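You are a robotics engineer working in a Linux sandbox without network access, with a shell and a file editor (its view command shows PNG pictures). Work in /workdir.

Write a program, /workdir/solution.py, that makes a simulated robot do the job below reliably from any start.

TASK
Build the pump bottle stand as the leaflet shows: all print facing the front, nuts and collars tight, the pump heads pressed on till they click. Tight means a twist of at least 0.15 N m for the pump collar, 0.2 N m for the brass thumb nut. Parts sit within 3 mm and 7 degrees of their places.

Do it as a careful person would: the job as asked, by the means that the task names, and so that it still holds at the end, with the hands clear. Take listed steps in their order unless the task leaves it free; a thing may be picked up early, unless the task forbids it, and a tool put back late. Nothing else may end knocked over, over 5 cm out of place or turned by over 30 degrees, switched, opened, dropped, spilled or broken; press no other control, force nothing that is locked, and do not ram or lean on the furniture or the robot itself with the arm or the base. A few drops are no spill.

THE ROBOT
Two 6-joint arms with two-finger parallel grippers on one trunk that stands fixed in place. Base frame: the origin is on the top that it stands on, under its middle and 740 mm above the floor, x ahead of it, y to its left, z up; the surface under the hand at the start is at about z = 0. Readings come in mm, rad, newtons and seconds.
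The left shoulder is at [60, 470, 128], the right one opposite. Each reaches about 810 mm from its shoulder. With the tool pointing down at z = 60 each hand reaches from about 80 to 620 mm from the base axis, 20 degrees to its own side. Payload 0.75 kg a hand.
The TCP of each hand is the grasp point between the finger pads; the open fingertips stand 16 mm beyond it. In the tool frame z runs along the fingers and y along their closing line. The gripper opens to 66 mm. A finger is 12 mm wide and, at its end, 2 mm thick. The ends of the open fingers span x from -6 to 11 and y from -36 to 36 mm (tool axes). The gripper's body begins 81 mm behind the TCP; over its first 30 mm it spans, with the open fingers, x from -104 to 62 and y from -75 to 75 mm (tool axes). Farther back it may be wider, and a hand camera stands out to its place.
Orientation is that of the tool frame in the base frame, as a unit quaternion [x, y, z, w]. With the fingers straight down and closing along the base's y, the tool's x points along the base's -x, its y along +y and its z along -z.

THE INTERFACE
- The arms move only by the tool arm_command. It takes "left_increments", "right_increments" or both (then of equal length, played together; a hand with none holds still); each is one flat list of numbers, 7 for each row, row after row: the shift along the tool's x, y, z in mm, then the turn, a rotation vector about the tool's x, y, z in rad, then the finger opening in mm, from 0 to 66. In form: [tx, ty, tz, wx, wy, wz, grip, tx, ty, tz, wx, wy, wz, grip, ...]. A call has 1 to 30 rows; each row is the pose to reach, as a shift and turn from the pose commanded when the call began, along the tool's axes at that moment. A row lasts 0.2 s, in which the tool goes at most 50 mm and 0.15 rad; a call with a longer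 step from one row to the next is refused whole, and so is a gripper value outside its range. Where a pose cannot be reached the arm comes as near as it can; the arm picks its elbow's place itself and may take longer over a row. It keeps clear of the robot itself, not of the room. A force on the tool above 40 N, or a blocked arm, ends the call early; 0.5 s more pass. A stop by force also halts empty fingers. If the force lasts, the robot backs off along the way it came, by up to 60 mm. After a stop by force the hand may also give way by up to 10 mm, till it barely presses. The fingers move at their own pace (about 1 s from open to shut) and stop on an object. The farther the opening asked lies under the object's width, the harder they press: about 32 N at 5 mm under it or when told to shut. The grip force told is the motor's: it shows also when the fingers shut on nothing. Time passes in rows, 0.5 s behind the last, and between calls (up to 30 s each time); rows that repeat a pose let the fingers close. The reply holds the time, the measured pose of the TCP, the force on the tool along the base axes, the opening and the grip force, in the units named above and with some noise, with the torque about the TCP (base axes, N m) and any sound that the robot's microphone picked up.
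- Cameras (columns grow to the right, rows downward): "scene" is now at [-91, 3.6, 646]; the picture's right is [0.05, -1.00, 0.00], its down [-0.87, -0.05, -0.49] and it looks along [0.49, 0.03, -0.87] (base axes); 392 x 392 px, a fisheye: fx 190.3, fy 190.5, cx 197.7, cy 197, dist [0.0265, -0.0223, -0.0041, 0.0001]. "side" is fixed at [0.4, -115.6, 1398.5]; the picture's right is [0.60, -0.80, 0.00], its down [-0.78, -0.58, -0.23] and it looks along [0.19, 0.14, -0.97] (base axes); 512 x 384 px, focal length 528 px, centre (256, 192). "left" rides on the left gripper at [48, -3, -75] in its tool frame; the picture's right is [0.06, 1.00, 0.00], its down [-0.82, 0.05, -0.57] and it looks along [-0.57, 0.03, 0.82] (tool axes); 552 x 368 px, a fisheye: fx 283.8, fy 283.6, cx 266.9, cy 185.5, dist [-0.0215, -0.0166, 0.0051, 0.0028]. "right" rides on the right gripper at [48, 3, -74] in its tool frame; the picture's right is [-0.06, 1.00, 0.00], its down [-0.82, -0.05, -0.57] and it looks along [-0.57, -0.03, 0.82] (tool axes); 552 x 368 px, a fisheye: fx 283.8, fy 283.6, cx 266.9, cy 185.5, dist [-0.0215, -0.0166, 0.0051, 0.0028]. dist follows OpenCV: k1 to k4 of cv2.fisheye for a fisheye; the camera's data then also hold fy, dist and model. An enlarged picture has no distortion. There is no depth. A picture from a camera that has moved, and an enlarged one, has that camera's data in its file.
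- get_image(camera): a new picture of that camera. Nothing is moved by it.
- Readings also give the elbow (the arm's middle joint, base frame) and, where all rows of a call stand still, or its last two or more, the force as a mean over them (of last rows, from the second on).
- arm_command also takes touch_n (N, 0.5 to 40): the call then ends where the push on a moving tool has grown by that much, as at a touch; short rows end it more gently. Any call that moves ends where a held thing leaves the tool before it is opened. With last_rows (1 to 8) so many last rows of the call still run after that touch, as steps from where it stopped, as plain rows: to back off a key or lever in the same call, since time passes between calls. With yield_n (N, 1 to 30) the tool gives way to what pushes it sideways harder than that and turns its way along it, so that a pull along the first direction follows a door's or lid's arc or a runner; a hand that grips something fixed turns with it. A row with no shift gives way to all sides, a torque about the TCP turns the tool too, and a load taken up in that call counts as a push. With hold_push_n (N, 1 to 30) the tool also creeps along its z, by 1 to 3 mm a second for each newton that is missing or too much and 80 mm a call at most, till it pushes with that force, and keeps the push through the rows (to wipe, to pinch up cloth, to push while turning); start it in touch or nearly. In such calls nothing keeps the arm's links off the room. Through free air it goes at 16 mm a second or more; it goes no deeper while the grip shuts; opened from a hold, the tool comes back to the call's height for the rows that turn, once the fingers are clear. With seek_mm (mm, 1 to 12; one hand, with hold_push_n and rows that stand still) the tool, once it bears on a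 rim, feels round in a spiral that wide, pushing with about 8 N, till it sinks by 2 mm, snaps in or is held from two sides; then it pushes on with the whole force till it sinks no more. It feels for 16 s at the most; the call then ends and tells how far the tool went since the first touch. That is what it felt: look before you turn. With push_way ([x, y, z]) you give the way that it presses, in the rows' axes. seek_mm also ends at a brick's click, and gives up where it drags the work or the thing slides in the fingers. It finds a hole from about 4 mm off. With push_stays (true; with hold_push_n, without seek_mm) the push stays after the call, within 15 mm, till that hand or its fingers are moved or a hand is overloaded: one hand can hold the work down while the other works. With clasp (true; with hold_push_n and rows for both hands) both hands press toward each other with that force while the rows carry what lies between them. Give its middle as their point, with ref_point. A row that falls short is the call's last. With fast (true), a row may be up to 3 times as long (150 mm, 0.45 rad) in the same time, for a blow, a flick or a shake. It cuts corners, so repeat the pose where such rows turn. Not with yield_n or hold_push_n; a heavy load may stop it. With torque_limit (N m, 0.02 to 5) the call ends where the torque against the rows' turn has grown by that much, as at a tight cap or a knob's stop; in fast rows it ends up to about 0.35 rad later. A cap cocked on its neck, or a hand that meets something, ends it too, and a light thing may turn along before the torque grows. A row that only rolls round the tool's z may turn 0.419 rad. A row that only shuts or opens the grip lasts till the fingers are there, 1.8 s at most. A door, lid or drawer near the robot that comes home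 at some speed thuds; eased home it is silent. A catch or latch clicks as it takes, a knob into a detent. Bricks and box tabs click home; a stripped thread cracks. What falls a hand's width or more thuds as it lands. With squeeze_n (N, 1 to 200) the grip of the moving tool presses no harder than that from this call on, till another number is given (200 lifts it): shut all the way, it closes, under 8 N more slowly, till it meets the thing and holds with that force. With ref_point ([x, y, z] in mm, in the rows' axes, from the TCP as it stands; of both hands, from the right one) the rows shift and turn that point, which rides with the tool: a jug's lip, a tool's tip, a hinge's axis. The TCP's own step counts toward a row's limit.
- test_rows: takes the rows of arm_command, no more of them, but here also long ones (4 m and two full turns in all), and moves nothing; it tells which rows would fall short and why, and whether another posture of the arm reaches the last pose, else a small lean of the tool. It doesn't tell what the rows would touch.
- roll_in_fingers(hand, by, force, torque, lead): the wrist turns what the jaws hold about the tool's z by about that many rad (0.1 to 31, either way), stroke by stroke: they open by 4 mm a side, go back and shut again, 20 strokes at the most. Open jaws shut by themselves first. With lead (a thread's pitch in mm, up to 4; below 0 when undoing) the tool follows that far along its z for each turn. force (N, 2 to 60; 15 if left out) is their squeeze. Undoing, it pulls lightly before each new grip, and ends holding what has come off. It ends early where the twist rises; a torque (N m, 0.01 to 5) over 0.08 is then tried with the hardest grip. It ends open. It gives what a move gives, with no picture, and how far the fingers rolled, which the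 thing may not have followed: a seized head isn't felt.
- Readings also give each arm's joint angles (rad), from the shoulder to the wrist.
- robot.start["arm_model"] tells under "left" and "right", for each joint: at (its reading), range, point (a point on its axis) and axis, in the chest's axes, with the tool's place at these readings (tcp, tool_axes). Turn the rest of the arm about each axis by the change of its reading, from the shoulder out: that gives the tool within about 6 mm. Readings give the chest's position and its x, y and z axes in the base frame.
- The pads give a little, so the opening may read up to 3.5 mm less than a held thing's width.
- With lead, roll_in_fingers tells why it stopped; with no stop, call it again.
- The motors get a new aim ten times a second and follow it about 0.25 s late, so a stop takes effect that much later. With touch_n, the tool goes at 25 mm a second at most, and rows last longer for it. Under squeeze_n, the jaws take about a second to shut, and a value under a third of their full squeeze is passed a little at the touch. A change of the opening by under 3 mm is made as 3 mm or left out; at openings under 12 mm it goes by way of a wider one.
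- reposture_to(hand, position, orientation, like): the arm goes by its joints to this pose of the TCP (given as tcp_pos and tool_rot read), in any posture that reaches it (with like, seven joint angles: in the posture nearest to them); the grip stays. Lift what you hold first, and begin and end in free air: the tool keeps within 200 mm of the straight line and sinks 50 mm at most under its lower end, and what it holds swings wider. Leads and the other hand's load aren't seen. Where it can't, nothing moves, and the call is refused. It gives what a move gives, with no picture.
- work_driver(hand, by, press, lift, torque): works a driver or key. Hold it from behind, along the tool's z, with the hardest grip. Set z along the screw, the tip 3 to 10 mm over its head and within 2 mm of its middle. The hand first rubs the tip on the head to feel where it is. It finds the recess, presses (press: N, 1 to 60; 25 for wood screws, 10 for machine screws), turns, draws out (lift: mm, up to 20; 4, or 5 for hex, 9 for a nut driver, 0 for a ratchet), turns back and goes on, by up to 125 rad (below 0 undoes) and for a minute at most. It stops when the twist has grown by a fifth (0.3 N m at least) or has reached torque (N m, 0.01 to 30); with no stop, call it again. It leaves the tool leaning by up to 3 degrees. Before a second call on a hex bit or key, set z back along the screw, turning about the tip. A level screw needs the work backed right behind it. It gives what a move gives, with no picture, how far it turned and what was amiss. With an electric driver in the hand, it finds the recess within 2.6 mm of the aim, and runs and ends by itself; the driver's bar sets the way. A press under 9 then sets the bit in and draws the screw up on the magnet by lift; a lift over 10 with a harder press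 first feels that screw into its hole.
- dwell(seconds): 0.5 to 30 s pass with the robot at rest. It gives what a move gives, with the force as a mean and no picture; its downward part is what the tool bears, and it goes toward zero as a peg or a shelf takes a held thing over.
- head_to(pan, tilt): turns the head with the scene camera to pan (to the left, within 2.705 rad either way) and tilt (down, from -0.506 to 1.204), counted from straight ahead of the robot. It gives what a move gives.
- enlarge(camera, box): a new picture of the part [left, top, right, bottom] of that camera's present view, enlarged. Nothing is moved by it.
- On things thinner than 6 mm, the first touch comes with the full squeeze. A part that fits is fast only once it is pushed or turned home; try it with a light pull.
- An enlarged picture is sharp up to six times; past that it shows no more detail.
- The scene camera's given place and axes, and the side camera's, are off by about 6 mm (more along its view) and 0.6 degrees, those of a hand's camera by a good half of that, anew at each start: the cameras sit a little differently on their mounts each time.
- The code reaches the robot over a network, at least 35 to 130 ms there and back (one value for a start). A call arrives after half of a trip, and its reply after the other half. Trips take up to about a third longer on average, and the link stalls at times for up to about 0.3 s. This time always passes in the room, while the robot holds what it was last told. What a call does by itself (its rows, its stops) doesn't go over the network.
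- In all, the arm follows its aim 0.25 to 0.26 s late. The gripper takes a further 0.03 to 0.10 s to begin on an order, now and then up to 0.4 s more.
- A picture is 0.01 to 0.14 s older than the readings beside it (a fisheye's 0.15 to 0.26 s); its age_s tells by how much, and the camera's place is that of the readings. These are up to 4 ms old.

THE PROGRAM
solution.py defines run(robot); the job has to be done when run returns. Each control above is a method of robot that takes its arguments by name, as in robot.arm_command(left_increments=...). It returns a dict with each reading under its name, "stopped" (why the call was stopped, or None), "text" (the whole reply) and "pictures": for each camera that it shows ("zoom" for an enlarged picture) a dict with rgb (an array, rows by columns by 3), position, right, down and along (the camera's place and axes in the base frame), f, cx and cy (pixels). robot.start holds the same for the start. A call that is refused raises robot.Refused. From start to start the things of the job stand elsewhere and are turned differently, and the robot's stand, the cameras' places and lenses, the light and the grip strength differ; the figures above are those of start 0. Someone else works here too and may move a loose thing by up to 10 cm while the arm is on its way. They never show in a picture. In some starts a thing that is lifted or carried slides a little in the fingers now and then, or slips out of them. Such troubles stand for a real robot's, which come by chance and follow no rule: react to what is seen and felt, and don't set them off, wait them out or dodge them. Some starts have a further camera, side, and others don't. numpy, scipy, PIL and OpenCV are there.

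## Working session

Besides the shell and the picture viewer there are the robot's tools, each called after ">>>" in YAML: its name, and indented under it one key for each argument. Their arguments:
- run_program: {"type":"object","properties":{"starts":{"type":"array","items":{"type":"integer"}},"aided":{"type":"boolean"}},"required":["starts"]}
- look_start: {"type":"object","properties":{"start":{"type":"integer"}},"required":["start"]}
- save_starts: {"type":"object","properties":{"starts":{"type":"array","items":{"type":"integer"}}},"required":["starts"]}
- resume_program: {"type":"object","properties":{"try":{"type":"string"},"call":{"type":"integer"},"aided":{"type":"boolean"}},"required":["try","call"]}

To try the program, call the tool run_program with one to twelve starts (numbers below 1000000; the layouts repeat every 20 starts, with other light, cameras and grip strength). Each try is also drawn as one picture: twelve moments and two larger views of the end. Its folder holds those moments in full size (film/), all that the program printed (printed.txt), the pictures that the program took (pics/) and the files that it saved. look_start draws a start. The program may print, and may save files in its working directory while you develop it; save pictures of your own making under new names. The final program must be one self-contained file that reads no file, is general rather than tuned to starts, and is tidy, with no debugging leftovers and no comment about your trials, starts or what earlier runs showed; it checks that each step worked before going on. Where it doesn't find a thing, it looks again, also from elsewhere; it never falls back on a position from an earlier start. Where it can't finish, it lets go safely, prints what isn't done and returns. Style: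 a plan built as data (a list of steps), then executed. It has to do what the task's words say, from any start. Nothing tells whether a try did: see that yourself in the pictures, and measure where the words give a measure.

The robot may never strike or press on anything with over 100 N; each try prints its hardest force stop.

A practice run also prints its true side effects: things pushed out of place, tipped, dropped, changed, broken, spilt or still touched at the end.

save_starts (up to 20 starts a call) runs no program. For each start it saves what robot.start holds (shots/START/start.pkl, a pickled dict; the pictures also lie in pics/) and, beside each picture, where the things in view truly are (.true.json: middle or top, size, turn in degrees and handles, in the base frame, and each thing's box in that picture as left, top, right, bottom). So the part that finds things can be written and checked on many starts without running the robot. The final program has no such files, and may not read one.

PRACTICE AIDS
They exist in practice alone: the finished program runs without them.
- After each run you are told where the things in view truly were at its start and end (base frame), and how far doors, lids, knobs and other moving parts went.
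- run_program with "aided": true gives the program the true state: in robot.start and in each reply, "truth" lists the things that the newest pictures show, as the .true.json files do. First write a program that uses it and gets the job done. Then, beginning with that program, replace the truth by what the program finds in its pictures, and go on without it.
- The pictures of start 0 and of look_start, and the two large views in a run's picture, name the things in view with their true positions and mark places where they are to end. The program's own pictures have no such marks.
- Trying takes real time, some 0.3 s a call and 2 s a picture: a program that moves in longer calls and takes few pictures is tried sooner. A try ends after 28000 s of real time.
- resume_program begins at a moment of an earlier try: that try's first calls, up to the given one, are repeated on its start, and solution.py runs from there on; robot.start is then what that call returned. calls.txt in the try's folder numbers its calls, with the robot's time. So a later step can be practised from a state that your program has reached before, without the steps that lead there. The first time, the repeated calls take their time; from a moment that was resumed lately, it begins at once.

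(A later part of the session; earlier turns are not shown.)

>>> run_program:
  starts: [1012,1013,1014,1015,1016,1017,1018,1019,1041,1042,1044,1045]

```text
start 1012: the program ran to its end; ended at 1848 s after 846 calls; force stops 0; side effects: none; picture: runs/058_start1012/film.png
truly, at the start (base frame, mm): bottle stand middle [330.0, 61.0, 62.0], turned -17.0 degrees; shampoo bottle middle [405.0, 322.0, 65.0], turned -90.0 degrees; shampoo sign middle [231.0, 251.0, 17.0], turned -90.0 degrees; pump body middle [441.0, -180.0, 72.0], turned -89.0 degrees; conditioner bottle middle [399.0, 253.0, 65.0], turned -156.0 degrees; conditioner sign middle [230.0, 391.0, 17.0], turned -90.0 degrees; pump body middle [443.0, -250.0, 72.0], turned -89.0 degrees; body wash bottle middle [405.0, 406.0, 65.0], turned -90.0 degrees; body wash sign middle [230.0, 321.0, 17.0], turned -90.0 degrees; pump body middle [444.0, -320.0, 72.0], turned -89.0 degrees; locking bar middle [305.0, 321.0, 18.0], turned -90.0 degrees; pump collar middle [306.0, -184.0, 13.0], turned -89.0 degrees; pump head middle [365.0, -182.0, 17.0], turned -89.0 degrees; pump collar middle [308.0, -254.0, 13.0], turned -89.0 degrees; pump head middle [367.0, -252.0, 17.0], turned -89.0 degrees; pump collar middle [310.0, -324.0, 13.0], turned -89.0 degrees
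truly, at the end (base frame, mm): bottle stand middle [242.0, -2.0, 62.0], turned 157.0 degrees; shampoo bottle middle [299.0, -26.0, 69.0], turned 157.0 degrees; shampoo sign middle [314.0, 9.0, 21.0], turned 157.0 degrees; pump body middle [242.0, -2.0, 96.0], turned -53.0 degrees; conditioner bottle middle [241.0, -2.0, 69.0], turned 156.0 degrees; conditioner sign middle [257.0, 33.0, 21.0], turned 157.0 degrees; pump body middle [299.0, -26.0, 96.0], turned -52.0 degrees; body wash bottle middle [184.0, 22.0, 69.0], turned 157.0 degrees; body wash sign middle [199.0, 58.0, 21.0], turned 157.0 degrees; pump body middle [184.0, 22.0, 96.0], turned -37.0 degrees; locking bar middle [241.0, -2.0, 110.0], turned -23.0 degrees; pump collar middle [299.0, -26.0, 128.0], turned -89.0 degrees; pump head middle [246.0, 8.0, 162.0], turned 157.0 degrees; pump collar middle [241.0, -2.0, 128.0], turned -19.0 degrees; pump head middle [303.0, -16.0, 163.0], turned 158.0 degrees; pump collar middle [184.0, 22.0, 128.0], turned -26.0 degrees
body wash pump head: the body wash pump head does not sit right
body wash pump head: the body wash pump head does not sit right
body wash pump head: the body wash pump head does not sit right
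body wash pump head: the body wash pump head does not sit right
Done.

start 1013: the program ran to its end; ended at 2091 s after 958 calls; force stops 0; side effects: none; picture: runs/058_start1013/film.png
truly, at the start (base frame, mm): bottle stand middle [333.0, 86.0, 62.0], turned 14.0 degrees; shampoo bottle middle [415.0, 358.0, 65.0], turned -83.0 degrees; shampoo sign middle [251.0, 266.0, 17.0], turned -83.0 degrees; pump body middle [440.0, -200.0, 72.0], turned -90.0 degrees; conditioner bottle middle [426.0, 275.0, 65.0], turned -83.0 degrees; conditioner sign middle [233.0, 405.0, 17.0], turned -83.0 degrees; pump body middle [440.0, -270.0, 72.0], turned -90.0 degrees; body wash bottle middle [405.0, 442.0, 65.0], turned -83.0 degrees; body wash sign middle [242.0, 336.0, 17.0], turned -83.0 degrees; pump body middle [440.0, -340.0, 72.0], turned -90.0 degrees; locking bar middle [316.0, 346.0, 18.0], turned -83.0 degrees; pump collar middle [305.0, -200.0, 13.0], turned -90.0 degrees; pump head middle [364.0, -200.0, 17.0], turned -90.0 degrees; pump collar middle [305.0, -270.0, 13.0], turned -90.0 degrees; pump head middle [364.0, -270.0, 17.0], turned -90.0 degrees; pump collar middle [305.0, -340.0, 13.0], turned -90.0 degrees
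truly, at the end (base frame, mm): bottle stand middle [234.0, -11.0, 62.0], turned 159.0 degrees; shampoo bottle middle [292.0, -33.0, 69.0], turned 158.0 degrees; shampoo sign middle [305.0, 3.0, 21.0], turned 159.0 degrees; pump body middle [234.0, -11.0, 96.0], turned -68.0 degrees; conditioner bottle middle [234.0, -11.0, 69.0], turned 159.0 degrees; conditioner sign middle [248.0, 25.0, 21.0], turned 159.0 degrees; body wash bottle middle [175.0, 11.0, 69.0], turned 159.0 degrees; body wash sign middle [189.0, 47.0, 21.0], turned 159.0 degrees; pump body middle [175.0, 11.0, 96.0], turned -35.0 degrees; locking bar middle [233.0, -11.0, 110.0], turned -20.0 degrees; pump collar middle [234.0, -11.0, 128.0], turned -90.0 degrees; pump head middle [296.0, -23.0, 163.0], turned 160.0 degrees; pump collar middle [292.0, -33.0, 128.0], turned -29.0 degrees; pump head middle [179.0, 22.0, 162.0], turned 160.0 degrees; pump collar middle [175.0, 11.0, 128.0], turned -28.0 degrees; pump head middle [238.0, -1.0, 162.0], turned 159.0 degrees
right thumb nut: the right arm was stopped on its way
right thumb nut: the right thumb nut is not where it was seen
right thumb nut: the right thumb nut is not where it was seen
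Done.

start 1014: the program ran to its end; ended at 1774 s after 888 calls; force stops 0; side effects: none; picture: runs/058_start1014/film.png
truly, at the start (base frame, mm): bottle stand middle [342.0, 13.0, 62.0], turned -99.0 degrees; shampoo bottle middle [425.0, 325.0, 65.0], turned -90.0 degrees; shampoo sign middle [250.0, 255.0, 17.0], turned -90.0 degrees; pump body middle [440.0, -200.0, 72.0], turned -90.0 degrees; conditioner bottle middle [425.0, 241.0, 65.0], turned -90.0 degrees; conditioner sign middle [250.0, 395.0, 17.0], turned -90.0 degrees; pump body middle [440.0, -270.0, 72.0], turned -90.0 degrees; body wash bottle middle [425.0, 409.0, 65.0], turned -90.0 degrees; body wash sign middle [250.0, 325.0, 17.0], turned -90.0 degrees; pump body middle [440.0, -340.0, 72.0], turned -90.0 degrees; locking bar middle [325.0, 325.0, 18.0], turned -90.0 degrees; pump collar middle [309.0, -214.0, 13.0], turned -104.0 degrees; pump head middle [364.0, -200.0, 17.0], turned -90.0 degrees; pump collar middle [305.0, -270.0, 13.0], turned -90.0 degrees; pump head middle [364.0, -270.0, 17.0], turned -90.0 degrees; pump collar middle [305.0, -340.0, 13.0], turned -90.0 degrees
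truly, at the end (base frame, mm): bottle stand middle [239.0, -4.0, 62.0], turned 158.0 degrees; shampoo bottle middle [296.0, -28.0, 69.0], turned 157.0 degrees; shampoo sign middle [310.0, 8.0, 21.0], turned 158.0 degrees; pump body middle [296.0, -27.0, 96.0], turned -54.0 degrees; conditioner bottle middle [239.0, -4.0, 69.0], turned 157.0 degrees; conditioner sign middle [253.0, 31.0, 21.0], turned 158.0 degrees; pump body middle [238.0, -4.0, 96.0], turned -54.0 degrees; body wash bottle middle [181.0, 19.0, 69.0], turned 157.0 degrees; body wash sign middle [195.0, 55.0, 21.0], turned 158.0 degrees; pump body middle [181.0, 19.0, 96.0], turned -40.0 degrees; locking bar middle [238.0, -3.0, 110.0], turned -22.0 degrees; pump collar middle [296.0, -28.0, 128.0], turned -168.0 degrees; pump head middle [242.0, 6.0, 163.0], turned 158.0 degrees; pump collar middle [239.0, -4.0, 128.0], turned -32.0 degrees; pump head middle [185.0, 30.0, 162.0], turned 158.0 degrees; pump collar middle [181.0, 19.0, 128.0], turned -28.0 degrees
Done.

start 1015: the program ran to its end; ended at 1706 s after 866 calls; force stops 0; side effects: none; picture: runs/058_start1015/film.png
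truly, at the start (base frame, mm): bottle stand middle [310.0, 62.0, 62.0], turned -99.0 degrees; shampoo bottle middle [430.0, 381.0, 65.0], turned -87.0 degrees; shampoo sign middle [259.0, 301.0, 17.0], turned -87.0 degrees; pump body middle [440.0, -150.0, 72.0], turned -90.0 degrees; conditioner bottle middle [434.0, 297.0, 65.0], turned -87.0 degrees; conditioner sign middle [251.0, 441.0, 17.0], turned -87.0 degrees; pump body middle [440.0, -220.0, 72.0], turned -90.0 degrees; body wash bottle middle [425.0, 465.0, 65.0], turned -87.0 degrees; body wash sign middle [255.0, 371.0, 17.0], turned -87.0 degrees; pump body middle [440.0, -290.0, 72.0], turned -90.0 degrees; locking bar middle [330.0, 375.0, 18.0], turned -87.0 degrees; pump collar middle [305.0, -150.0, 13.0], turned -90.0 degrees; pump head middle [364.0, -150.0, 17.0], turned -90.0 degrees; pump collar middle [305.0, -220.0, 13.0], turned -90.0 degrees; pump head middle [364.0, -220.0, 17.0], turned -90.0 degrees; pump collar middle [305.0, -290.0, 13.0], turned -90.0 degrees
truly, at the end (base frame, mm): bottle stand middle [229.0, -1.0, 62.0], turned 159.0 degrees; shampoo bottle middle [287.0, -23.0, 69.0], turned 158.0 degrees; shampoo sign middle [300.0, 13.0, 21.0], turned 159.0 degrees; pump body middle [229.0, -1.0, 96.0], turned -67.0 degrees; conditioner bottle middle [229.0, -1.0, 69.0], turned 158.0 degrees; conditioner sign middle [242.0, 35.0, 21.0], turned 159.0 degrees; pump body middle [287.0, -24.0, 96.0], turned -53.0 degrees; body wash bottle middle [171.0, 21.0, 69.0], turned 158.0 degrees; body wash sign middle [184.0, 57.0, 21.0], turned 159.0 degrees; pump body middle [171.0, 21.0, 96.0], turned -53.0 degrees; locking bar middle [228.0, -1.0, 110.0], turned -21.0 degrees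; pump collar middle [229.0, -1.0, 128.0], turned -29.0 degrees; pump head middle [174.0, 31.0, 162.0], turned 159.0 degrees; pump collar middle [287.0, -23.0, 128.0], turned -28.0 degrees; pump head middle [291.0, -13.0, 163.0], turned 159.0 degrees; pump collar middle [171.0, 21.0, 128.0], turned -30.0 degrees
Done.

start 1016: the program ran to its end; ended at 1821 s after 870 calls; force stops 0; side effects: none; picture: runs/058_start1016/film.png
truly, at the start (base frame, mm): bottle stand middle [291.0, 16.0, 62.0], turned -39.0 degrees; shampoo bottle middle [408.0, 347.0, 65.0], turned -152.0 degrees; shampoo sign middle [244.0, 246.0, 17.0], turned -87.0 degrees; pump body middle [440.0, -200.0, 72.0], turned -90.0 degrees; conditioner bottle middle [420.0, 242.0, 65.0], turned -87.0 degrees; conditioner sign middle [236.0, 386.0, 17.0], turned -87.0 degrees; pump body middle [440.0, -270.0, 72.0], turned -90.0 degrees; body wash bottle middle [410.0, 410.0, 65.0], turned -87.0 degrees; body wash sign middle [240.0, 316.0, 17.0], turned -87.0 degrees; pump body middle [440.0, -340.0, 72.0], turned -90.0 degrees; locking bar middle [315.0, 320.0, 18.0], turned -87.0 degrees; pump collar middle [307.0, -184.0, 13.0], turned -154.0 degrees; pump head middle [364.0, -200.0, 17.0], turned -90.0 degrees; pump collar middle [305.0, -270.0, 13.0], turned -90.0 degrees; pump head middle [364.0, -270.0, 17.0], turned -90.0 degrees; pump collar middle [305.0, -340.0, 13.0], turned -90.0 degrees
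truly, at the end (base frame, mm): bottle stand middle [235.0, -4.0, 62.0], turned 160.0 degrees; shampoo bottle middle [294.0, -26.0, 69.0], turned 159.0 degrees; shampoo sign middle [307.0, 10.0, 21.0], turned 160.0 degrees; pump body middle [235.0, -4.0, 96.0], turned -52.0 degrees; conditioner bottle middle [235.0, -4.0, 69.0], turned 159.0 degrees; conditioner sign middle [248.0, 31.0, 21.0], turned 160.0 degrees; body wash bottle middle [177.0, 17.0, 69.0], turned 159.0 degrees; body wash sign middle [190.0, 53.0, 21.0], turned 160.0 degrees; pump body middle [177.0, 17.0, 96.0], turned -36.0 degrees; locking bar middle [235.0, -3.0, 110.0], turned -20.0 degrees; pump collar middle [294.0, -26.0, 128.0], turned 131.0 degrees; pump head middle [298.0, -15.0, 163.0], turned 160.0 degrees; pump collar middle [235.0, -4.0, 128.0], turned -31.0 degrees; pump head middle [239.0, 6.0, 163.0], turned 160.0 degrees; pump collar middle [177.0, 17.0, 128.0], turned -27.0 degrees; pump head middle [181.0, 27.0, 162.0], turned 160.0 degrees
Done.

start 1017: the program ran to its end; ended at 2004 s after 993 calls; force stops 0; side effects: none; picture: runs/058_start1017/film.png
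truly, at the start (base frame, mm): bottle stand middle [304.0, 18.0, 62.0], turned 69.0 degrees; shampoo bottle middle [420.0, 328.0, 65.0], turned 5.0 degrees; shampoo sign middle [253.0, 261.0, 17.0], turned -84.0 degrees; pump body middle [440.0, -200.0, 72.0], turned -90.0 degrees; conditioner bottle middle [428.0, 266.0, 65.0], turned -84.0 degrees; conditioner sign middle [237.0, 400.0, 17.0], turned -84.0 degrees; pump body middle [440.0, -270.0, 72.0], turned -90.0 degrees; body wash bottle middle [410.0, 433.0, 65.0], turned -84.0 degrees; body wash sign middle [245.0, 330.0, 17.0], turned -84.0 degrees; pump body middle [440.0, -340.0, 72.0], turned -90.0 degrees; locking bar middle [320.0, 339.0, 18.0], turned -84.0 degrees; pump collar middle [305.0, -200.0, 13.0], turned -90.0 degrees; pump head middle [364.0, -200.0, 17.0], turned -90.0 degrees; pump collar middle [305.0, -270.0, 13.0], turned -90.0 degrees; pump head middle [364.0, -270.0, 17.0], turned -90.0 degrees; pump collar middle [305.0, -340.0, 13.0], turned -90.0 degrees
truly, at the end (base frame, mm): bottle stand middle [238.0, -4.0, 62.0], turned 158.0 degrees; shampoo bottle middle [295.0, -27.0, 69.0], turned 158.0 degrees; shampoo sign middle [310.0, 8.0, 21.0], turned 158.0 degrees; pump body middle [294.0, -27.0, 96.0], turned -67.0 degrees; conditioner bottle middle [237.0, -4.0, 69.0], turned 157.0 degrees; conditioner sign middle [251.0, 31.0, 21.0], turned 159.0 degrees; pump body middle [237.0, -5.0, 96.0], turned -53.0 degrees; body wash bottle middle [179.0, 18.0, 69.0], turned 158.0 degrees; body wash sign middle [194.0, 54.0, 21.0], turned 159.0 degrees; pump body middle [180.0, 19.0, 96.0], turned -37.0 degrees; locking bar middle [236.0, -5.0, 110.0], turned -22.0 degrees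; pump collar middle [295.0, -27.0, 128.0], turned -90.0 degrees; pump head middle [298.0, -17.0, 163.0], turned 158.0 degrees; pump collar middle [237.0, -4.0, 128.0], turned -30.0 degrees; pump head middle [184.0, 29.0, 162.0], turned 158.0 degrees; pump collar middle [179.0, 18.0, 128.0], turned -30.0 degrees
left thumb nut: the right arm was stopped on its way
right thumb nut: the right thumb nut is not where it was seen
Done.

start 1018: the program ran to its end; ended at 1707 s after 839 calls; force stops 0; side effects: none; picture: runs/058_start1018/film.png
truly, at the start (base frame, mm): bottle stand middle [261.0, -18.0, 62.0], turned 177.0 degrees; shampoo bottle middle [425.0, 275.0, 65.0], turned -90.0 degrees; shampoo sign middle [250.0, 205.0, 17.0], turned -90.0 degrees; pump body middle [440.0, -250.0, 72.0], turned -90.0 degrees; conditioner bottle middle [425.0, 191.0, 65.0], turned -90.0 degrees; conditioner sign middle [250.0, 345.0, 17.0], turned -90.0 degrees; pump body middle [440.0, -320.0, 72.0], turned -90.0 degrees; body wash bottle middle [425.0, 359.0, 65.0], turned -90.0 degrees; body wash sign middle [250.0, 275.0, 17.0], turned -90.0 degrees; pump body middle [440.0, -390.0, 72.0], turned -90.0 degrees; locking bar middle [325.0, 275.0, 18.0], turned -90.0 degrees; pump collar middle [305.0, -250.0, 13.0], turned -90.0 degrees; pump head middle [364.0, -250.0, 17.0], turned -90.0 degrees; pump collar middle [305.0, -320.0, 13.0], turned -90.0 degrees; pump head middle [364.0, -320.0, 17.0], turned -90.0 degrees; pump collar middle [305.0, -390.0, 13.0], turned -90.0 degrees
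truly, at the end (base frame, mm): bottle stand middle [244.0, -4.0, 62.0], turned 160.0 degrees; shampoo bottle middle [302.0, -26.0, 69.0], turned 159.0 degrees; shampoo sign middle [315.0, 10.0, 21.0], turned 160.0 degrees; conditioner bottle middle [244.0, -5.0, 69.0], turned 159.0 degrees; conditioner sign middle [256.0, 32.0, 21.0], turned 160.0 degrees; pump body middle [244.0, -4.0, 96.0], turned -35.0 degrees; body wash bottle middle [185.0, 17.0, 69.0], turned 159.0 degrees; body wash sign middle [198.0, 53.0, 21.0], turned 160.0 degrees; pump body middle [185.0, 17.0, 96.0], turned -40.0 degrees; locking bar middle [243.0, -4.0, 110.0], turned -20.0 degrees; pump collar middle [302.0, -26.0, 128.0], turned -88.0 degrees; pump head middle [306.0, -16.0, 163.0], turned 160.0 degrees; pump collar middle [244.0, -5.0, 128.0], turned -26.0 degrees; pump head middle [248.0, 6.0, 163.0], turned 159.0 degrees; pump collar middle [185.0, 17.0, 128.0], turned -30.0 degrees; pump head middle [189.0, 28.0, 162.0], turned 159.0 degrees
Done.

start 1019: the program ran to its end; ended at 1862 s after 870 calls; force stops 0; side effects: none; picture: runs/058_start1019/film.png
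truly, at the start (base frame, mm): bottle stand middle [292.0, 9.0, 62.0], turned 35.0 degrees; shampoo bottle middle [413.0, 336.0, 65.0], turned -84.0 degrees; shampoo sign middle [247.0, 247.0, 17.0], turned -84.0 degrees; pump body middle [440.0, -200.0, 72.0], turned -90.0 degrees; conditioner bottle middle [422.0, 253.0, 65.0], turned -84.0 degrees; conditioner sign middle [231.0, 386.0, 17.0], turned -84.0 degrees; pump body middle [440.0, -270.0, 72.0], turned -90.0 degrees; body wash bottle middle [403.0, 419.0, 65.0], turned -84.0 degrees; body wash sign middle [239.0, 316.0, 17.0], turned -84.0 degrees; pump body middle [440.0, -340.0, 72.0], turned -90.0 degrees; locking bar middle [313.0, 325.0, 18.0], turned -84.0 degrees; pump collar middle [305.0, -200.0, 13.0], turned -90.0 degrees; pump head middle [364.0, -200.0, 17.0], turned -90.0 degrees; pump collar middle [305.0, -270.0, 13.0], turned -90.0 degrees; pump head middle [364.0, -270.0, 17.0], turned -90.0 degrees; pump collar middle [305.0, -340.0, 13.0], turned -90.0 degrees
truly, at the end (base frame, mm): bottle stand middle [239.0, 1.0, 62.0], turned 163.0 degrees; shampoo bottle middle [298.0, -17.0, 69.0], turned 162.0 degrees; shampoo sign middle [309.0, 20.0, 21.0], turned 163.0 degrees; conditioner bottle middle [239.0, 1.0, 69.0], turned 163.0 degrees; conditioner sign middle [249.0, 38.0, 21.0], turned 163.0 degrees; pump body middle [238.0, 1.0, 96.0], turned -48.0 degrees; body wash bottle middle [179.0, 18.0, 69.0], turned 162.0 degrees; body wash sign middle [190.0, 55.0, 21.0], turned 164.0 degrees; pump body middle [179.0, 19.0, 96.0], turned -31.0 degrees; locking bar middle [238.0, 2.0, 110.0], turned -16.0 degrees; pump collar middle [298.0, -17.0, 128.0], turned -25.0 degrees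; pump head middle [241.0, 11.0, 163.0], turned 163.0 degrees; pump collar middle [239.0, 1.0, 128.0], turned -26.0 degrees; pump head middle [302.0, -6.0, 163.0], turned 164.0 degrees; pump collar middle [179.0, 18.0, 128.0], turned -24.0 degrees; pump head middle [182.0, 29.0, 163.0], turned 164.0 degrees
Done.

start 1041: the program ran to its end; ended at 962 s after 401 calls; force stops 0; side effects: none; picture: runs/058_start1041/film.png
truly, at the start (base frame, mm): bottle stand middle [326.0, 76.0, 62.0], turned -119.0 degrees; shampoo bottle middle [400.0, 385.0, 65.0], turned 72.0 degrees; shampoo sign middle [217.0, 309.0, 17.0], turned -90.0 degrees; pump body middle [440.0, -150.0, 72.0], turned -90.0 degrees; conditioner bottle middle [396.0, 267.0, 65.0], turned 171.0 degrees; conditioner sign middle [218.0, 449.0, 17.0], turned -90.0 degrees; pump body middle [440.0, -220.0, 72.0], turned -90.0 degrees; body wash bottle middle [393.0, 462.0, 65.0], turned -90.0 degrees; body wash sign middle [218.0, 379.0, 17.0], turned -90.0 degrees; pump body middle [440.0, -290.0, 72.0], turned -90.0 degrees; locking bar middle [293.0, 379.0, 18.0], turned -90.0 degrees; pump collar middle [305.0, -150.0, 13.0], turned -90.0 degrees; pump head middle [364.0, -150.0, 17.0], turned -90.0 degrees; pump collar middle [305.0, -220.0, 13.0], turned -90.0 degrees; pump head middle [364.0, -220.0, 17.0], turned -90.0 degrees; pump collar middle [305.0, -290.0, 13.0], turned -90.0 degrees
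truly, at the end (base frame, mm): bottle stand middle [244.0, 7.0, 62.0], turned 160.0 degrees; shampoo bottle middle [302.0, -15.0, 69.0], turned 160.0 degrees; shampoo sign middle [315.0, 21.0, 21.0], turned 159.0 degrees; pump body middle [440.0, -150.0, 72.0], turned -90.0 degrees; conditioner bottle middle [244.0, 7.0, 69.0], turned 161.0 degrees; conditioner sign middle [257.0, 42.0, 21.0], turned 160.0 degrees; pump body middle [440.0, -220.0, 72.0], turned -90.0 degrees; body wash bottle middle [186.0, 28.0, 69.0], turned 160.0 degrees; body wash sign middle [199.0, 64.0, 21.0], turned 159.0 degrees; pump body middle [440.0, -290.0, 72.0], turned -90.0 degrees; locking bar middle [238.0, -53.0, 14.0], turned -21.0 degrees; pump collar middle [305.0, -150.0, 13.0], turned -90.0 degrees; pump head middle [364.0, -150.0, 17.0], turned -90.0 degrees; pump collar middle [305.0, -220.0, 13.0], turned -90.0 degrees; pump head middle [364.0, -220.0, 17.0], turned -90.0 degrees; pump collar middle [305.0, -290.0, 13.0], turned -90.0 degrees
locking bar: the locking bar does not sit right
locking bar: the locking bar is not where it was seen
locking bar: the locking bar is not found
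locking bar: the locking bar is not found
locking bar: the locking bar is not found
locking bar: the locking bar is not found
Not done: locking bar, left thumb nut, right thumb nut, shampoo pump body, conditioner pump body, body wash pump body, shampoo pump collar, conditioner pump collar, body wash pump collar, shampoo pump head, conditioner pump head, body wash pump head

start 1042: the program ran to its end; ended at 656 s after 241 calls; force stops 0; side effects: none; picture: runs/058_start1042/film.png
truly, at the start (base frame, mm): bottle stand middle [307.0, -96.0, 62.0], turned -93.0 degrees; shampoo bottle middle [396.0, 245.0, 65.0], turned -83.0 degrees; shampoo sign middle [232.0, 153.0, 17.0], turned -83.0 degrees; pump body middle [440.0, -300.0, 72.0], turned -90.0 degrees; conditioner bottle middle [389.0, 177.0, 65.0], turned -83.0 degrees; conditioner sign middle [214.0, 292.0, 17.0], turned -83.0 degrees; pump body middle [440.0, -370.0, 72.0], turned -90.0 degrees; body wash bottle middle [386.0, 328.0, 65.0], turned -83.0 degrees; body wash sign middle [223.0, 223.0, 17.0], turned -83.0 degrees; pump body middle [440.0, -440.0, 72.0], turned -90.0 degrees; locking bar middle [297.0, 232.0, 18.0], turned -83.0 degrees; pump collar middle [305.0, -300.0, 13.0], turned -90.0 degrees; pump head middle [364.0, -300.0, 17.0], turned -90.0 degrees; pump collar middle [305.0, -370.0, 13.0], turned -90.0 degrees; pump head middle [364.0, -370.0, 17.0], turned -90.0 degrees; pump collar middle [305.0, -440.0, 13.0], turned -90.0 degrees
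truly, at the end (base frame, mm): bottle stand middle [245.0, 1.0, 62.0], turned 159.0 degrees; shampoo bottle middle [396.0, 245.0, 65.0], turned -83.0 degrees; shampoo sign middle [317.0, 15.0, 21.0], turned 159.0 degrees; pump body middle [440.0, -300.0, 72.0], turned -90.0 degrees; conditioner bottle middle [389.0, 177.0, 65.0], turned -83.0 degrees; conditioner sign middle [258.0, 37.0, 21.0], turned 160.0 degrees; pump body middle [440.0, -370.0, 72.0], turned -90.0 degrees; body wash bottle middle [386.0, 328.0, 65.0], turned -83.0 degrees; body wash sign middle [201.0, 58.0, 21.0], turned 160.0 degrees; pump body middle [440.0, -440.0, 72.0], turned -90.0 degrees; locking bar middle [297.0, 232.0, 18.0], turned -83.0 degrees; pump collar middle [305.0, -300.0, 13.0], turned -90.0 degrees; pump head middle [364.0, -300.0, 17.0], turned -90.0 degrees; pump collar middle [305.0, -370.0, 13.0], turned -90.0 degrees; pump head middle [364.0, -370.0, 17.0], turned -90.0 degrees; pump collar middle [305.0, -440.0, 13.0], turned -90.0 degrees
shampoo bottle: the shampoo bottle is out of reach
shampoo bottle: the shampoo bottle is out of reach
shampoo bottle: the shampoo bottle is out of reach
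shampoo bottle: the shampoo bottle is out of reach
shampoo bottle: the shampoo bottle is out of reach
shampoo bottle: the shampoo bottle is out of reach
Not done: shampoo bottle, conditioner bottle, body wash bottle, locking bar, left thumb nut, right thumb nut, shampoo pump body, conditioner pump body, body wash pump body, shampoo pump collar, conditioner pump collar, body wash pump collar, shampoo pump head, conditioner pump head, body wash pump head

start 1044: the program ran to its end; ended at 1842 s after 877 calls; force stops 0; side effects: none; picture: runs/058_start1044/film.png
truly, at the start (base frame, mm): bottle stand middle [288.0, 33.0, 62.0], turned -91.0 degrees; shampoo bottle middle [425.0, 325.0, 65.0], turned -90.0 degrees; shampoo sign middle [250.0, 255.0, 17.0], turned -90.0 degrees; pump body middle [440.0, -200.0, 72.0], turned -90.0 degrees; conditioner bottle middle [426.0, 261.0, 65.0], turned 22.0 degrees; conditioner sign middle [250.0, 395.0, 17.0], turned -90.0 degrees; pump body middle [440.0, -270.0, 72.0], turned -90.0 degrees; body wash bottle middle [425.0, 409.0, 65.0], turned -90.0 degrees; body wash sign middle [250.0, 325.0, 17.0], turned -90.0 degrees; pump body middle [440.0, -340.0, 72.0], turned -90.0 degrees; locking bar middle [325.0, 325.0, 18.0], turned -90.0 degrees; pump collar middle [305.0, -200.0, 13.0], turned -90.0 degrees; pump head middle [364.0, -200.0, 17.0], turned -90.0 degrees; pump collar middle [305.0, -270.0, 13.0], turned -90.0 degrees; pump head middle [364.0, -270.0, 17.0], turned -90.0 degrees; pump collar middle [305.0, -340.0, 13.0], turned -90.0 degrees
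truly, at the end (base frame, mm): bottle stand middle [234.0, 3.0, 62.0], turned 162.0 degrees; shampoo bottle middle [294.0, -16.0, 69.0], turned 162.0 degrees; shampoo sign middle [305.0, 20.0, 21.0], turned 163.0 degrees; pump body middle [294.0, -16.0, 96.0], turned -46.0 degrees; conditioner bottle middle [234.0, 3.0, 69.0], turned 162.0 degrees; conditioner sign middle [246.0, 39.0, 21.0], turned 162.0 degrees; pump body middle [233.0, 3.0, 96.0], turned -49.0 degrees; body wash bottle middle [175.0, 22.0, 69.0], turned 161.0 degrees; body wash sign middle [187.0, 58.0, 21.0], turned 163.0 degrees; pump body middle [175.0, 22.0, 96.0], turned -33.0 degrees; locking bar middle [234.0, 3.0, 110.0], turned -18.0 degrees; pump collar middle [234.0, 3.0, 128.0], turned -86.0 degrees; pump head middle [178.0, 33.0, 162.0], turned 162.0 degrees; pump collar middle [294.0, -16.0, 128.0], turned -13.0 degrees; pump head middle [297.0, -5.0, 163.0], turned 162.0 degrees; pump collar middle [175.0, 22.0, 128.0], turned -27.0 degrees
Done.

start 1045: the program ran to its end; ended at 1889 s after 892 calls; force stops 1, the hardest at 40 N; side effects: none; picture: runs/058_start1045/film.png
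truly, at the start (base frame, mm): bottle stand middle [297.0, 18.0, 62.0], turned -61.0 degrees; shampoo bottle middle [408.0, 341.0, 65.0], turned -71.0 degrees; shampoo sign middle [223.0, 253.0, 17.0], turned -88.0 degrees; pump body middle [440.0, -200.0, 72.0], turned -90.0 degrees; conditioner bottle middle [398.0, 245.0, 65.0], turned -88.0 degrees; conditioner sign middle [218.0, 393.0, 17.0], turned -88.0 degrees; pump body middle [440.0, -270.0, 72.0], turned -90.0 degrees; body wash bottle middle [393.0, 413.0, 65.0], turned -88.0 degrees; body wash sign middle [220.0, 323.0, 17.0], turned -88.0 degrees; pump body middle [440.0, -340.0, 72.0], turned -90.0 degrees; locking bar middle [295.0, 326.0, 18.0], turned -88.0 degrees; pump collar middle [305.0, -200.0, 13.0], turned -90.0 degrees; pump head middle [364.0, -200.0, 17.0], turned -90.0 degrees; pump collar middle [305.0, -270.0, 13.0], turned -90.0 degrees; pump head middle [364.0, -270.0, 17.0], turned -90.0 degrees; pump collar middle [305.0, -340.0, 13.0], turned -90.0 degrees
truly, at the end (base frame, mm): bottle stand middle [234.0, 0.0, 62.0], turned 159.0 degrees; shampoo bottle middle [292.0, -23.0, 69.0], turned 158.0 degrees; shampoo sign middle [305.0, 13.0, 21.0], turned 159.0 degrees; pump body middle [234.0, 1.0, 96.0], turned -61.0 degrees; conditioner bottle middle [234.0, 0.0, 69.0], turned 158.0 degrees; conditioner sign middle [248.0, 36.0, 21.0], turned 158.0 degrees; pump body middle [292.0, -23.0, 96.0], turned -54.0 degrees; body wash bottle middle [176.0, 23.0, 69.0], turned 157.0 degrees; body wash sign middle [190.0, 59.0, 21.0], turned 159.0 degrees; pump body middle [176.0, 23.0, 96.0], turned -36.0 degrees; locking bar middle [234.0, -1.0, 110.0], turned -21.0 degrees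; pump collar middle [292.0, -23.0, 128.0], turned -30.0 degrees; pump head middle [180.0, 33.0, 163.0], turned 158.0 degrees; pump collar middle [176.0, 23.0, 128.0], turned -40.0 degrees; pump head middle [296.0, -13.0, 163.0], turned 158.0 degrees; pump collar middle [234.0, 0.0, 128.0], turned -30.0 degrees
Done.
```

```bash
cd /workdir; ls runs/058_start1041/pics | tail -40; cat runs/058_start1041/calls.txt | sed -n 270,401p | tr '\n' ';'
```

```text
405_zoom.json
405_zoom.png
407_zoom.json
407_zoom.png
409_zoom.json
409_zoom.png
411_zoom.json
411_zoom.png
414_zoom.json
414_zoom.png
416_zoom.json
416_zoom.png
418_zoom.json
418_zoom.png
420_zoom.json
420_zoom.png
424_zoom.json
424_zoom.png
425_zoom.json
425_zoom.png
426_zoom.json
426_zoom.png
427_zoom.json
427_zoom.png
430_zoom.json
430_zoom.png
432_zoom.json
432_zoom.png
434_zoom.json
434_zoom.png
436_zoom.json
436_zoom.png
439_zoom.json
439_zoom.png
441_zoom.json
441_zoom.png
443_zoom.json
443_zoom.png
445_zoom.json
445_zoom.png
270 614.8 s arm_command;271 616.4 s arm_command;272 617.7 s arm_command;273 618.9 s arm_command;274 625.3 s arm_command;275 626.2 s arm_command;276 627.4 s arm_command;277 628.8 s arm_command;278 628.8 s get_image;279 634.5 s arm_command;280 635.8 s arm_command;281 641.8 s arm_command;282 642.8 s arm_command;283 642.8 s enlarge;284 648.9 s arm_command;285 649.0 s get_image;286 652.4 s test_rows;287 653.5 s arm_command;288 660.1 s arm_command;289 661.3 s arm_command;290 661.4 s get_image;291 664.5 s arm_command;292 664.5 s get_image;293 666.3 s arm_command;294 667.7 s arm_command;295 674.3 s arm_command;296 679.3 s arm_command;297 680.2 s arm_command;298 680.3 s enlarge;299 686.4 s arm_command;300 686.4 s get_image;301 690.8 s arm_command;302 692.4 s arm_command;303 692.5 s enlarge;304 698.4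 s arm_command;305 698.5 s enlarge;306 708.5 s arm_command;307 708.5 s enlarge;308 708.5 s enlarge;309 708.6 s enlarge;310 732.8 s arm_command;311 732.9 s enlarge;312 735.8 s arm_command;313 735.9 s enlarge;314 739.3 s arm_command;315 739.3 s enlarge;316 743.0 s arm_command;317 743.0 s enlarge;318 749.0 s arm_command;319 752.6 s arm_command;320 752.7 s enlarge;321 756.0 s arm_command;322 756.0 s enlarge;323 759.4 s arm_command;324 759.5 s enlarge;325 763.1 s arm_command;326 763.1 s enlarge;327 765.8 s arm_command;328 766.7 s arm_command;329 771.5 s arm_command;330 771.6 s enlarge;331 771.9 s enlarge;332 772.0 s enlarge;333 772.0 s enlarge;334 795.8 s arm_command;335 795.9 s enlarge;336 798.8 s arm_command;337 798.9 s enlarge;338 802.3 s arm_command;339 802.3 s enlarge;340 805.9 s arm_command;341 806.0 s enlarge;342 812.1 s arm_command;343 815.7 s arm_command;344 815.7 s enlarge;345 819.0 s arm_command;346 819.1 s enlarge;347 822.5 s arm_command;348 822.6 s enlarge;349 826.1 s arm_command;350 826.2 s enlarge;351 828.7 s arm_command;352 829.7 s arm_command;353 834.7 s arm_command;354 834.7 s enlarge;355 835.1 s enlarge;356 835.1 s enlarge;357 835.2 s enlarge;358 859.2 s arm_command;359 859.3 s enlarge;360 862.2 s arm_command;361 862.3 s enlarge;362 865.7 s arm_command;363 865.8 s enlarge;364 869.4 s arm_command;365 869.5 s enlarge;366 875.4 s arm_command;367 878.9 s arm_command;368 879.0 s enlarge;369 882.3 s arm_command;370 882.4 s enlarge;371 885.8 s arm_command;372 885.8 s enlarge;373 889.4 s arm_command;374 889.5 s enlarge;375 892.1 s arm_command;376 893.0 s arm_command;377 897.8 s arm_command;378 897.9 s enlarge;379 898.2 s enlarge;380 898.3 s enlarge;381 898.3 s enlarge;382 923.2 s arm_command;383 923.3 s enlarge;384 926.2 s arm_command;385 926.3 s enlarge;386 929.7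 s arm_command;387 929.8 s enlarge;388 933.3 s arm_command;389 933.4 s enlarge;390 939.5 s arm_command;391 943.0 s arm_command;392 943.1 s enlarge;393 946.4 s arm_command;394 946.4 s enlarge;395 949.8 s arm_command;396 949.9 s enlarge;397 953.4 s arm_command;398 953.5 s enlarge;399 956.1 s arm_command;400 957.0 s arm_command;401 962.0 s arm_command;
```

View /workdir/runs/058_start1041/film.png

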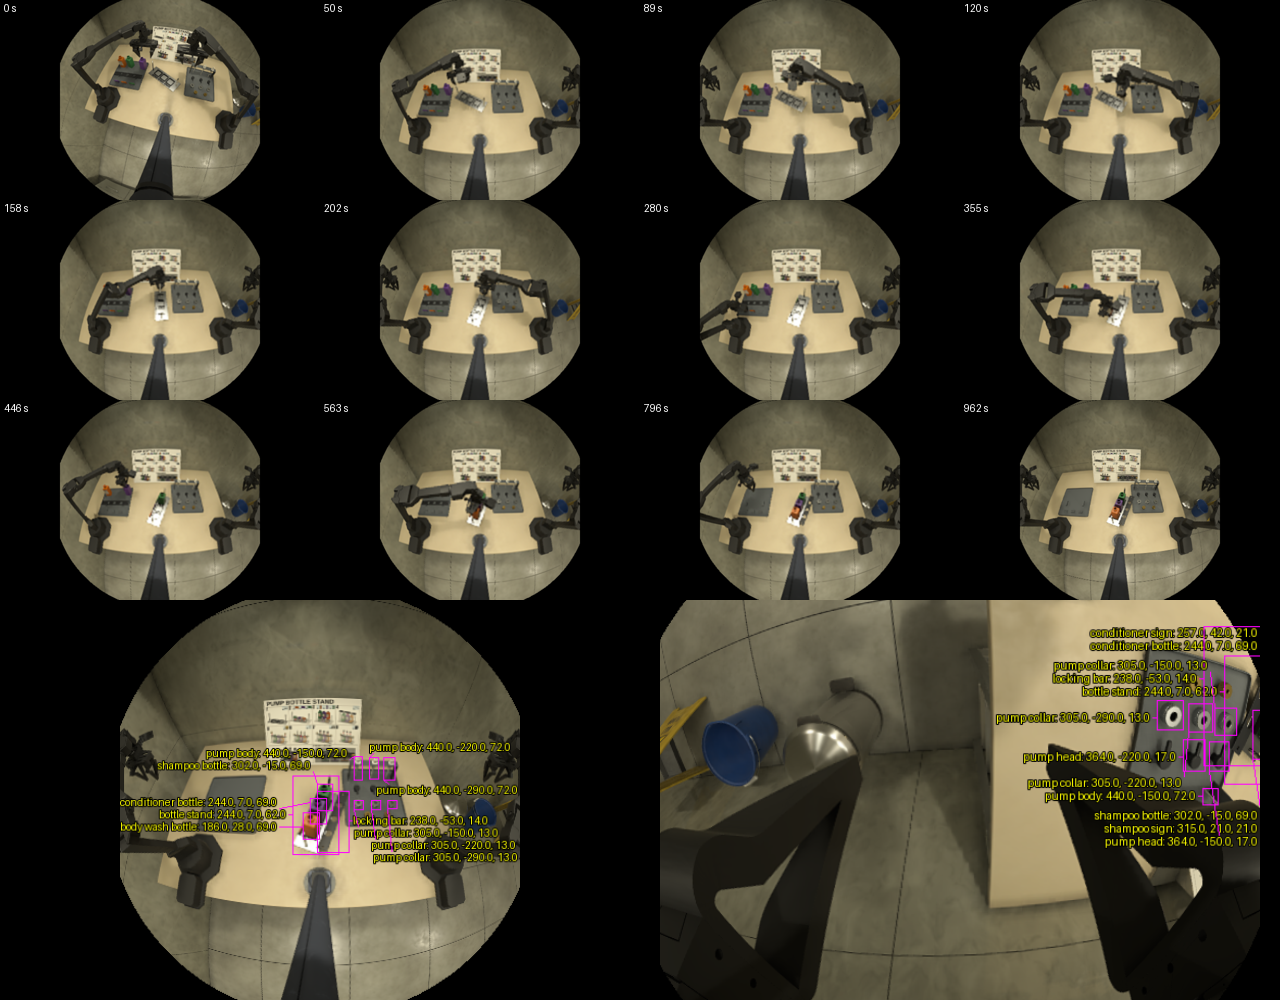

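```bash
cd /workdir; cat dev/pp.py; cat runs/058_start1041/calls.txt | sed -n 235,272p | tr '\n' ';'; ls runs/058_start1041/pics | grep png | awk -F_ '$1>255 && $1<330' | tr '\n' ' '
```

```text
import sys,glob,cv2,numpy as np
sys.path.insert(0,'/workdir/dev')
from lib import tile
run=glob.glob(f'/workdir/runs/{sys.argv[1]}*')[0]; cols,w=int(sys.argv[2]),int(sys.argv[3]); ims=[]
for n in sys.argv[4:]:
    f=glob.glob(f'{run}/pics/{int(n):03d}_*.png')[0]; im=cv2.imread(f); im=(255*(im/255.)**.75).astype(np.uint8)
    cv2.putText(im,n,(8,30),0,1,(0,255,255),2); ims.append(im)
tile(ims,cols,w)
235 528.6 s arm_command;236 534.6 s arm_command;237 534.7 s enlarge;238 544.3 s enlarge;239 546.7 s arm_command;240 546.7 s enlarge;241 556.3 s enlarge;242 563.0 s arm_command;243 564.0 s arm_command;244 565.1 s arm_command;245 566.9 s arm_command;246 567.0 s enlarge;247 571.9 s test_rows;248 573.0 s arm_command;249 578.0 s arm_command;250 578.1 s get_image;251 580.0 s arm_command;252 580.1 s get_image;253 581.1 s arm_command;254 582.2 s arm_command;255 583.0 s arm_command;256 584.4 s arm_command;257 586.3 s arm_command;258 586.4 s get_image;259 589.3 s arm_command;260 594.1 s arm_command;261 594.1 s get_image;262 600.8 s enlarge;263 604.7 s arm_command;264 604.7 s get_image;265 604.9 s get_image;266 606.0 s arm_command;267 606.8 s arm_command;268 607.6 s arm_command;269 608.4 s arm_command;270 614.8 s arm_command;271 616.4 s arm_command;272 617.7 s arm_command;257_zoom.png 262_zoom.png 264_zoom.png 271_zoom.png 275_zoom.png 276_zoom.png 278_zoom.png 279_zoom.png 285_zoom.png 289_left.png 291_left.png 297_left.png 301_left.png 302_zoom.png 304_left.png 305_left.png 319_left.png 324_zoom.png 326_left.png 
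```

```bash
cd /workdir; ls runs/058_start1041/pics | grep png | awk -F_ '$1>325 && $1<400' | tr '\n' ' '; python3 dev/pp.py 058_start1041 3 552 289 291 297 301 302 304 305 319 324 326 331 333 2>&1 | tail -1
```

```text
326_left.png 332_left.png 334_left.png 340_zoom.png 342_left.png 345_zoom.png 348_zoom.png 350_zoom.png 351_zoom.png 352_zoom.png 354_zoom.png 357_zoom.png 359_zoom.png 361_zoom.png 364_zoom.png 366_zoom.png 368_zoom.png 370_zoom.png 374_zoom.png 375_zoom.png 376_zoom.png 377_zoom.png 380_zoom.png 382_zoom.png 384_zoom.png 386_zoom.png 389_zoom.png 391_zoom.png 393_zoom.png 395_zoom.png 399_zoom.png IndexError: list index out of range
```

```bash
cd /workdir; python3 dev/pp.py 058_start1041 3 552 297 301 302 304 305 319 324 326 332 334 340 342
```

```text
(no output)
```

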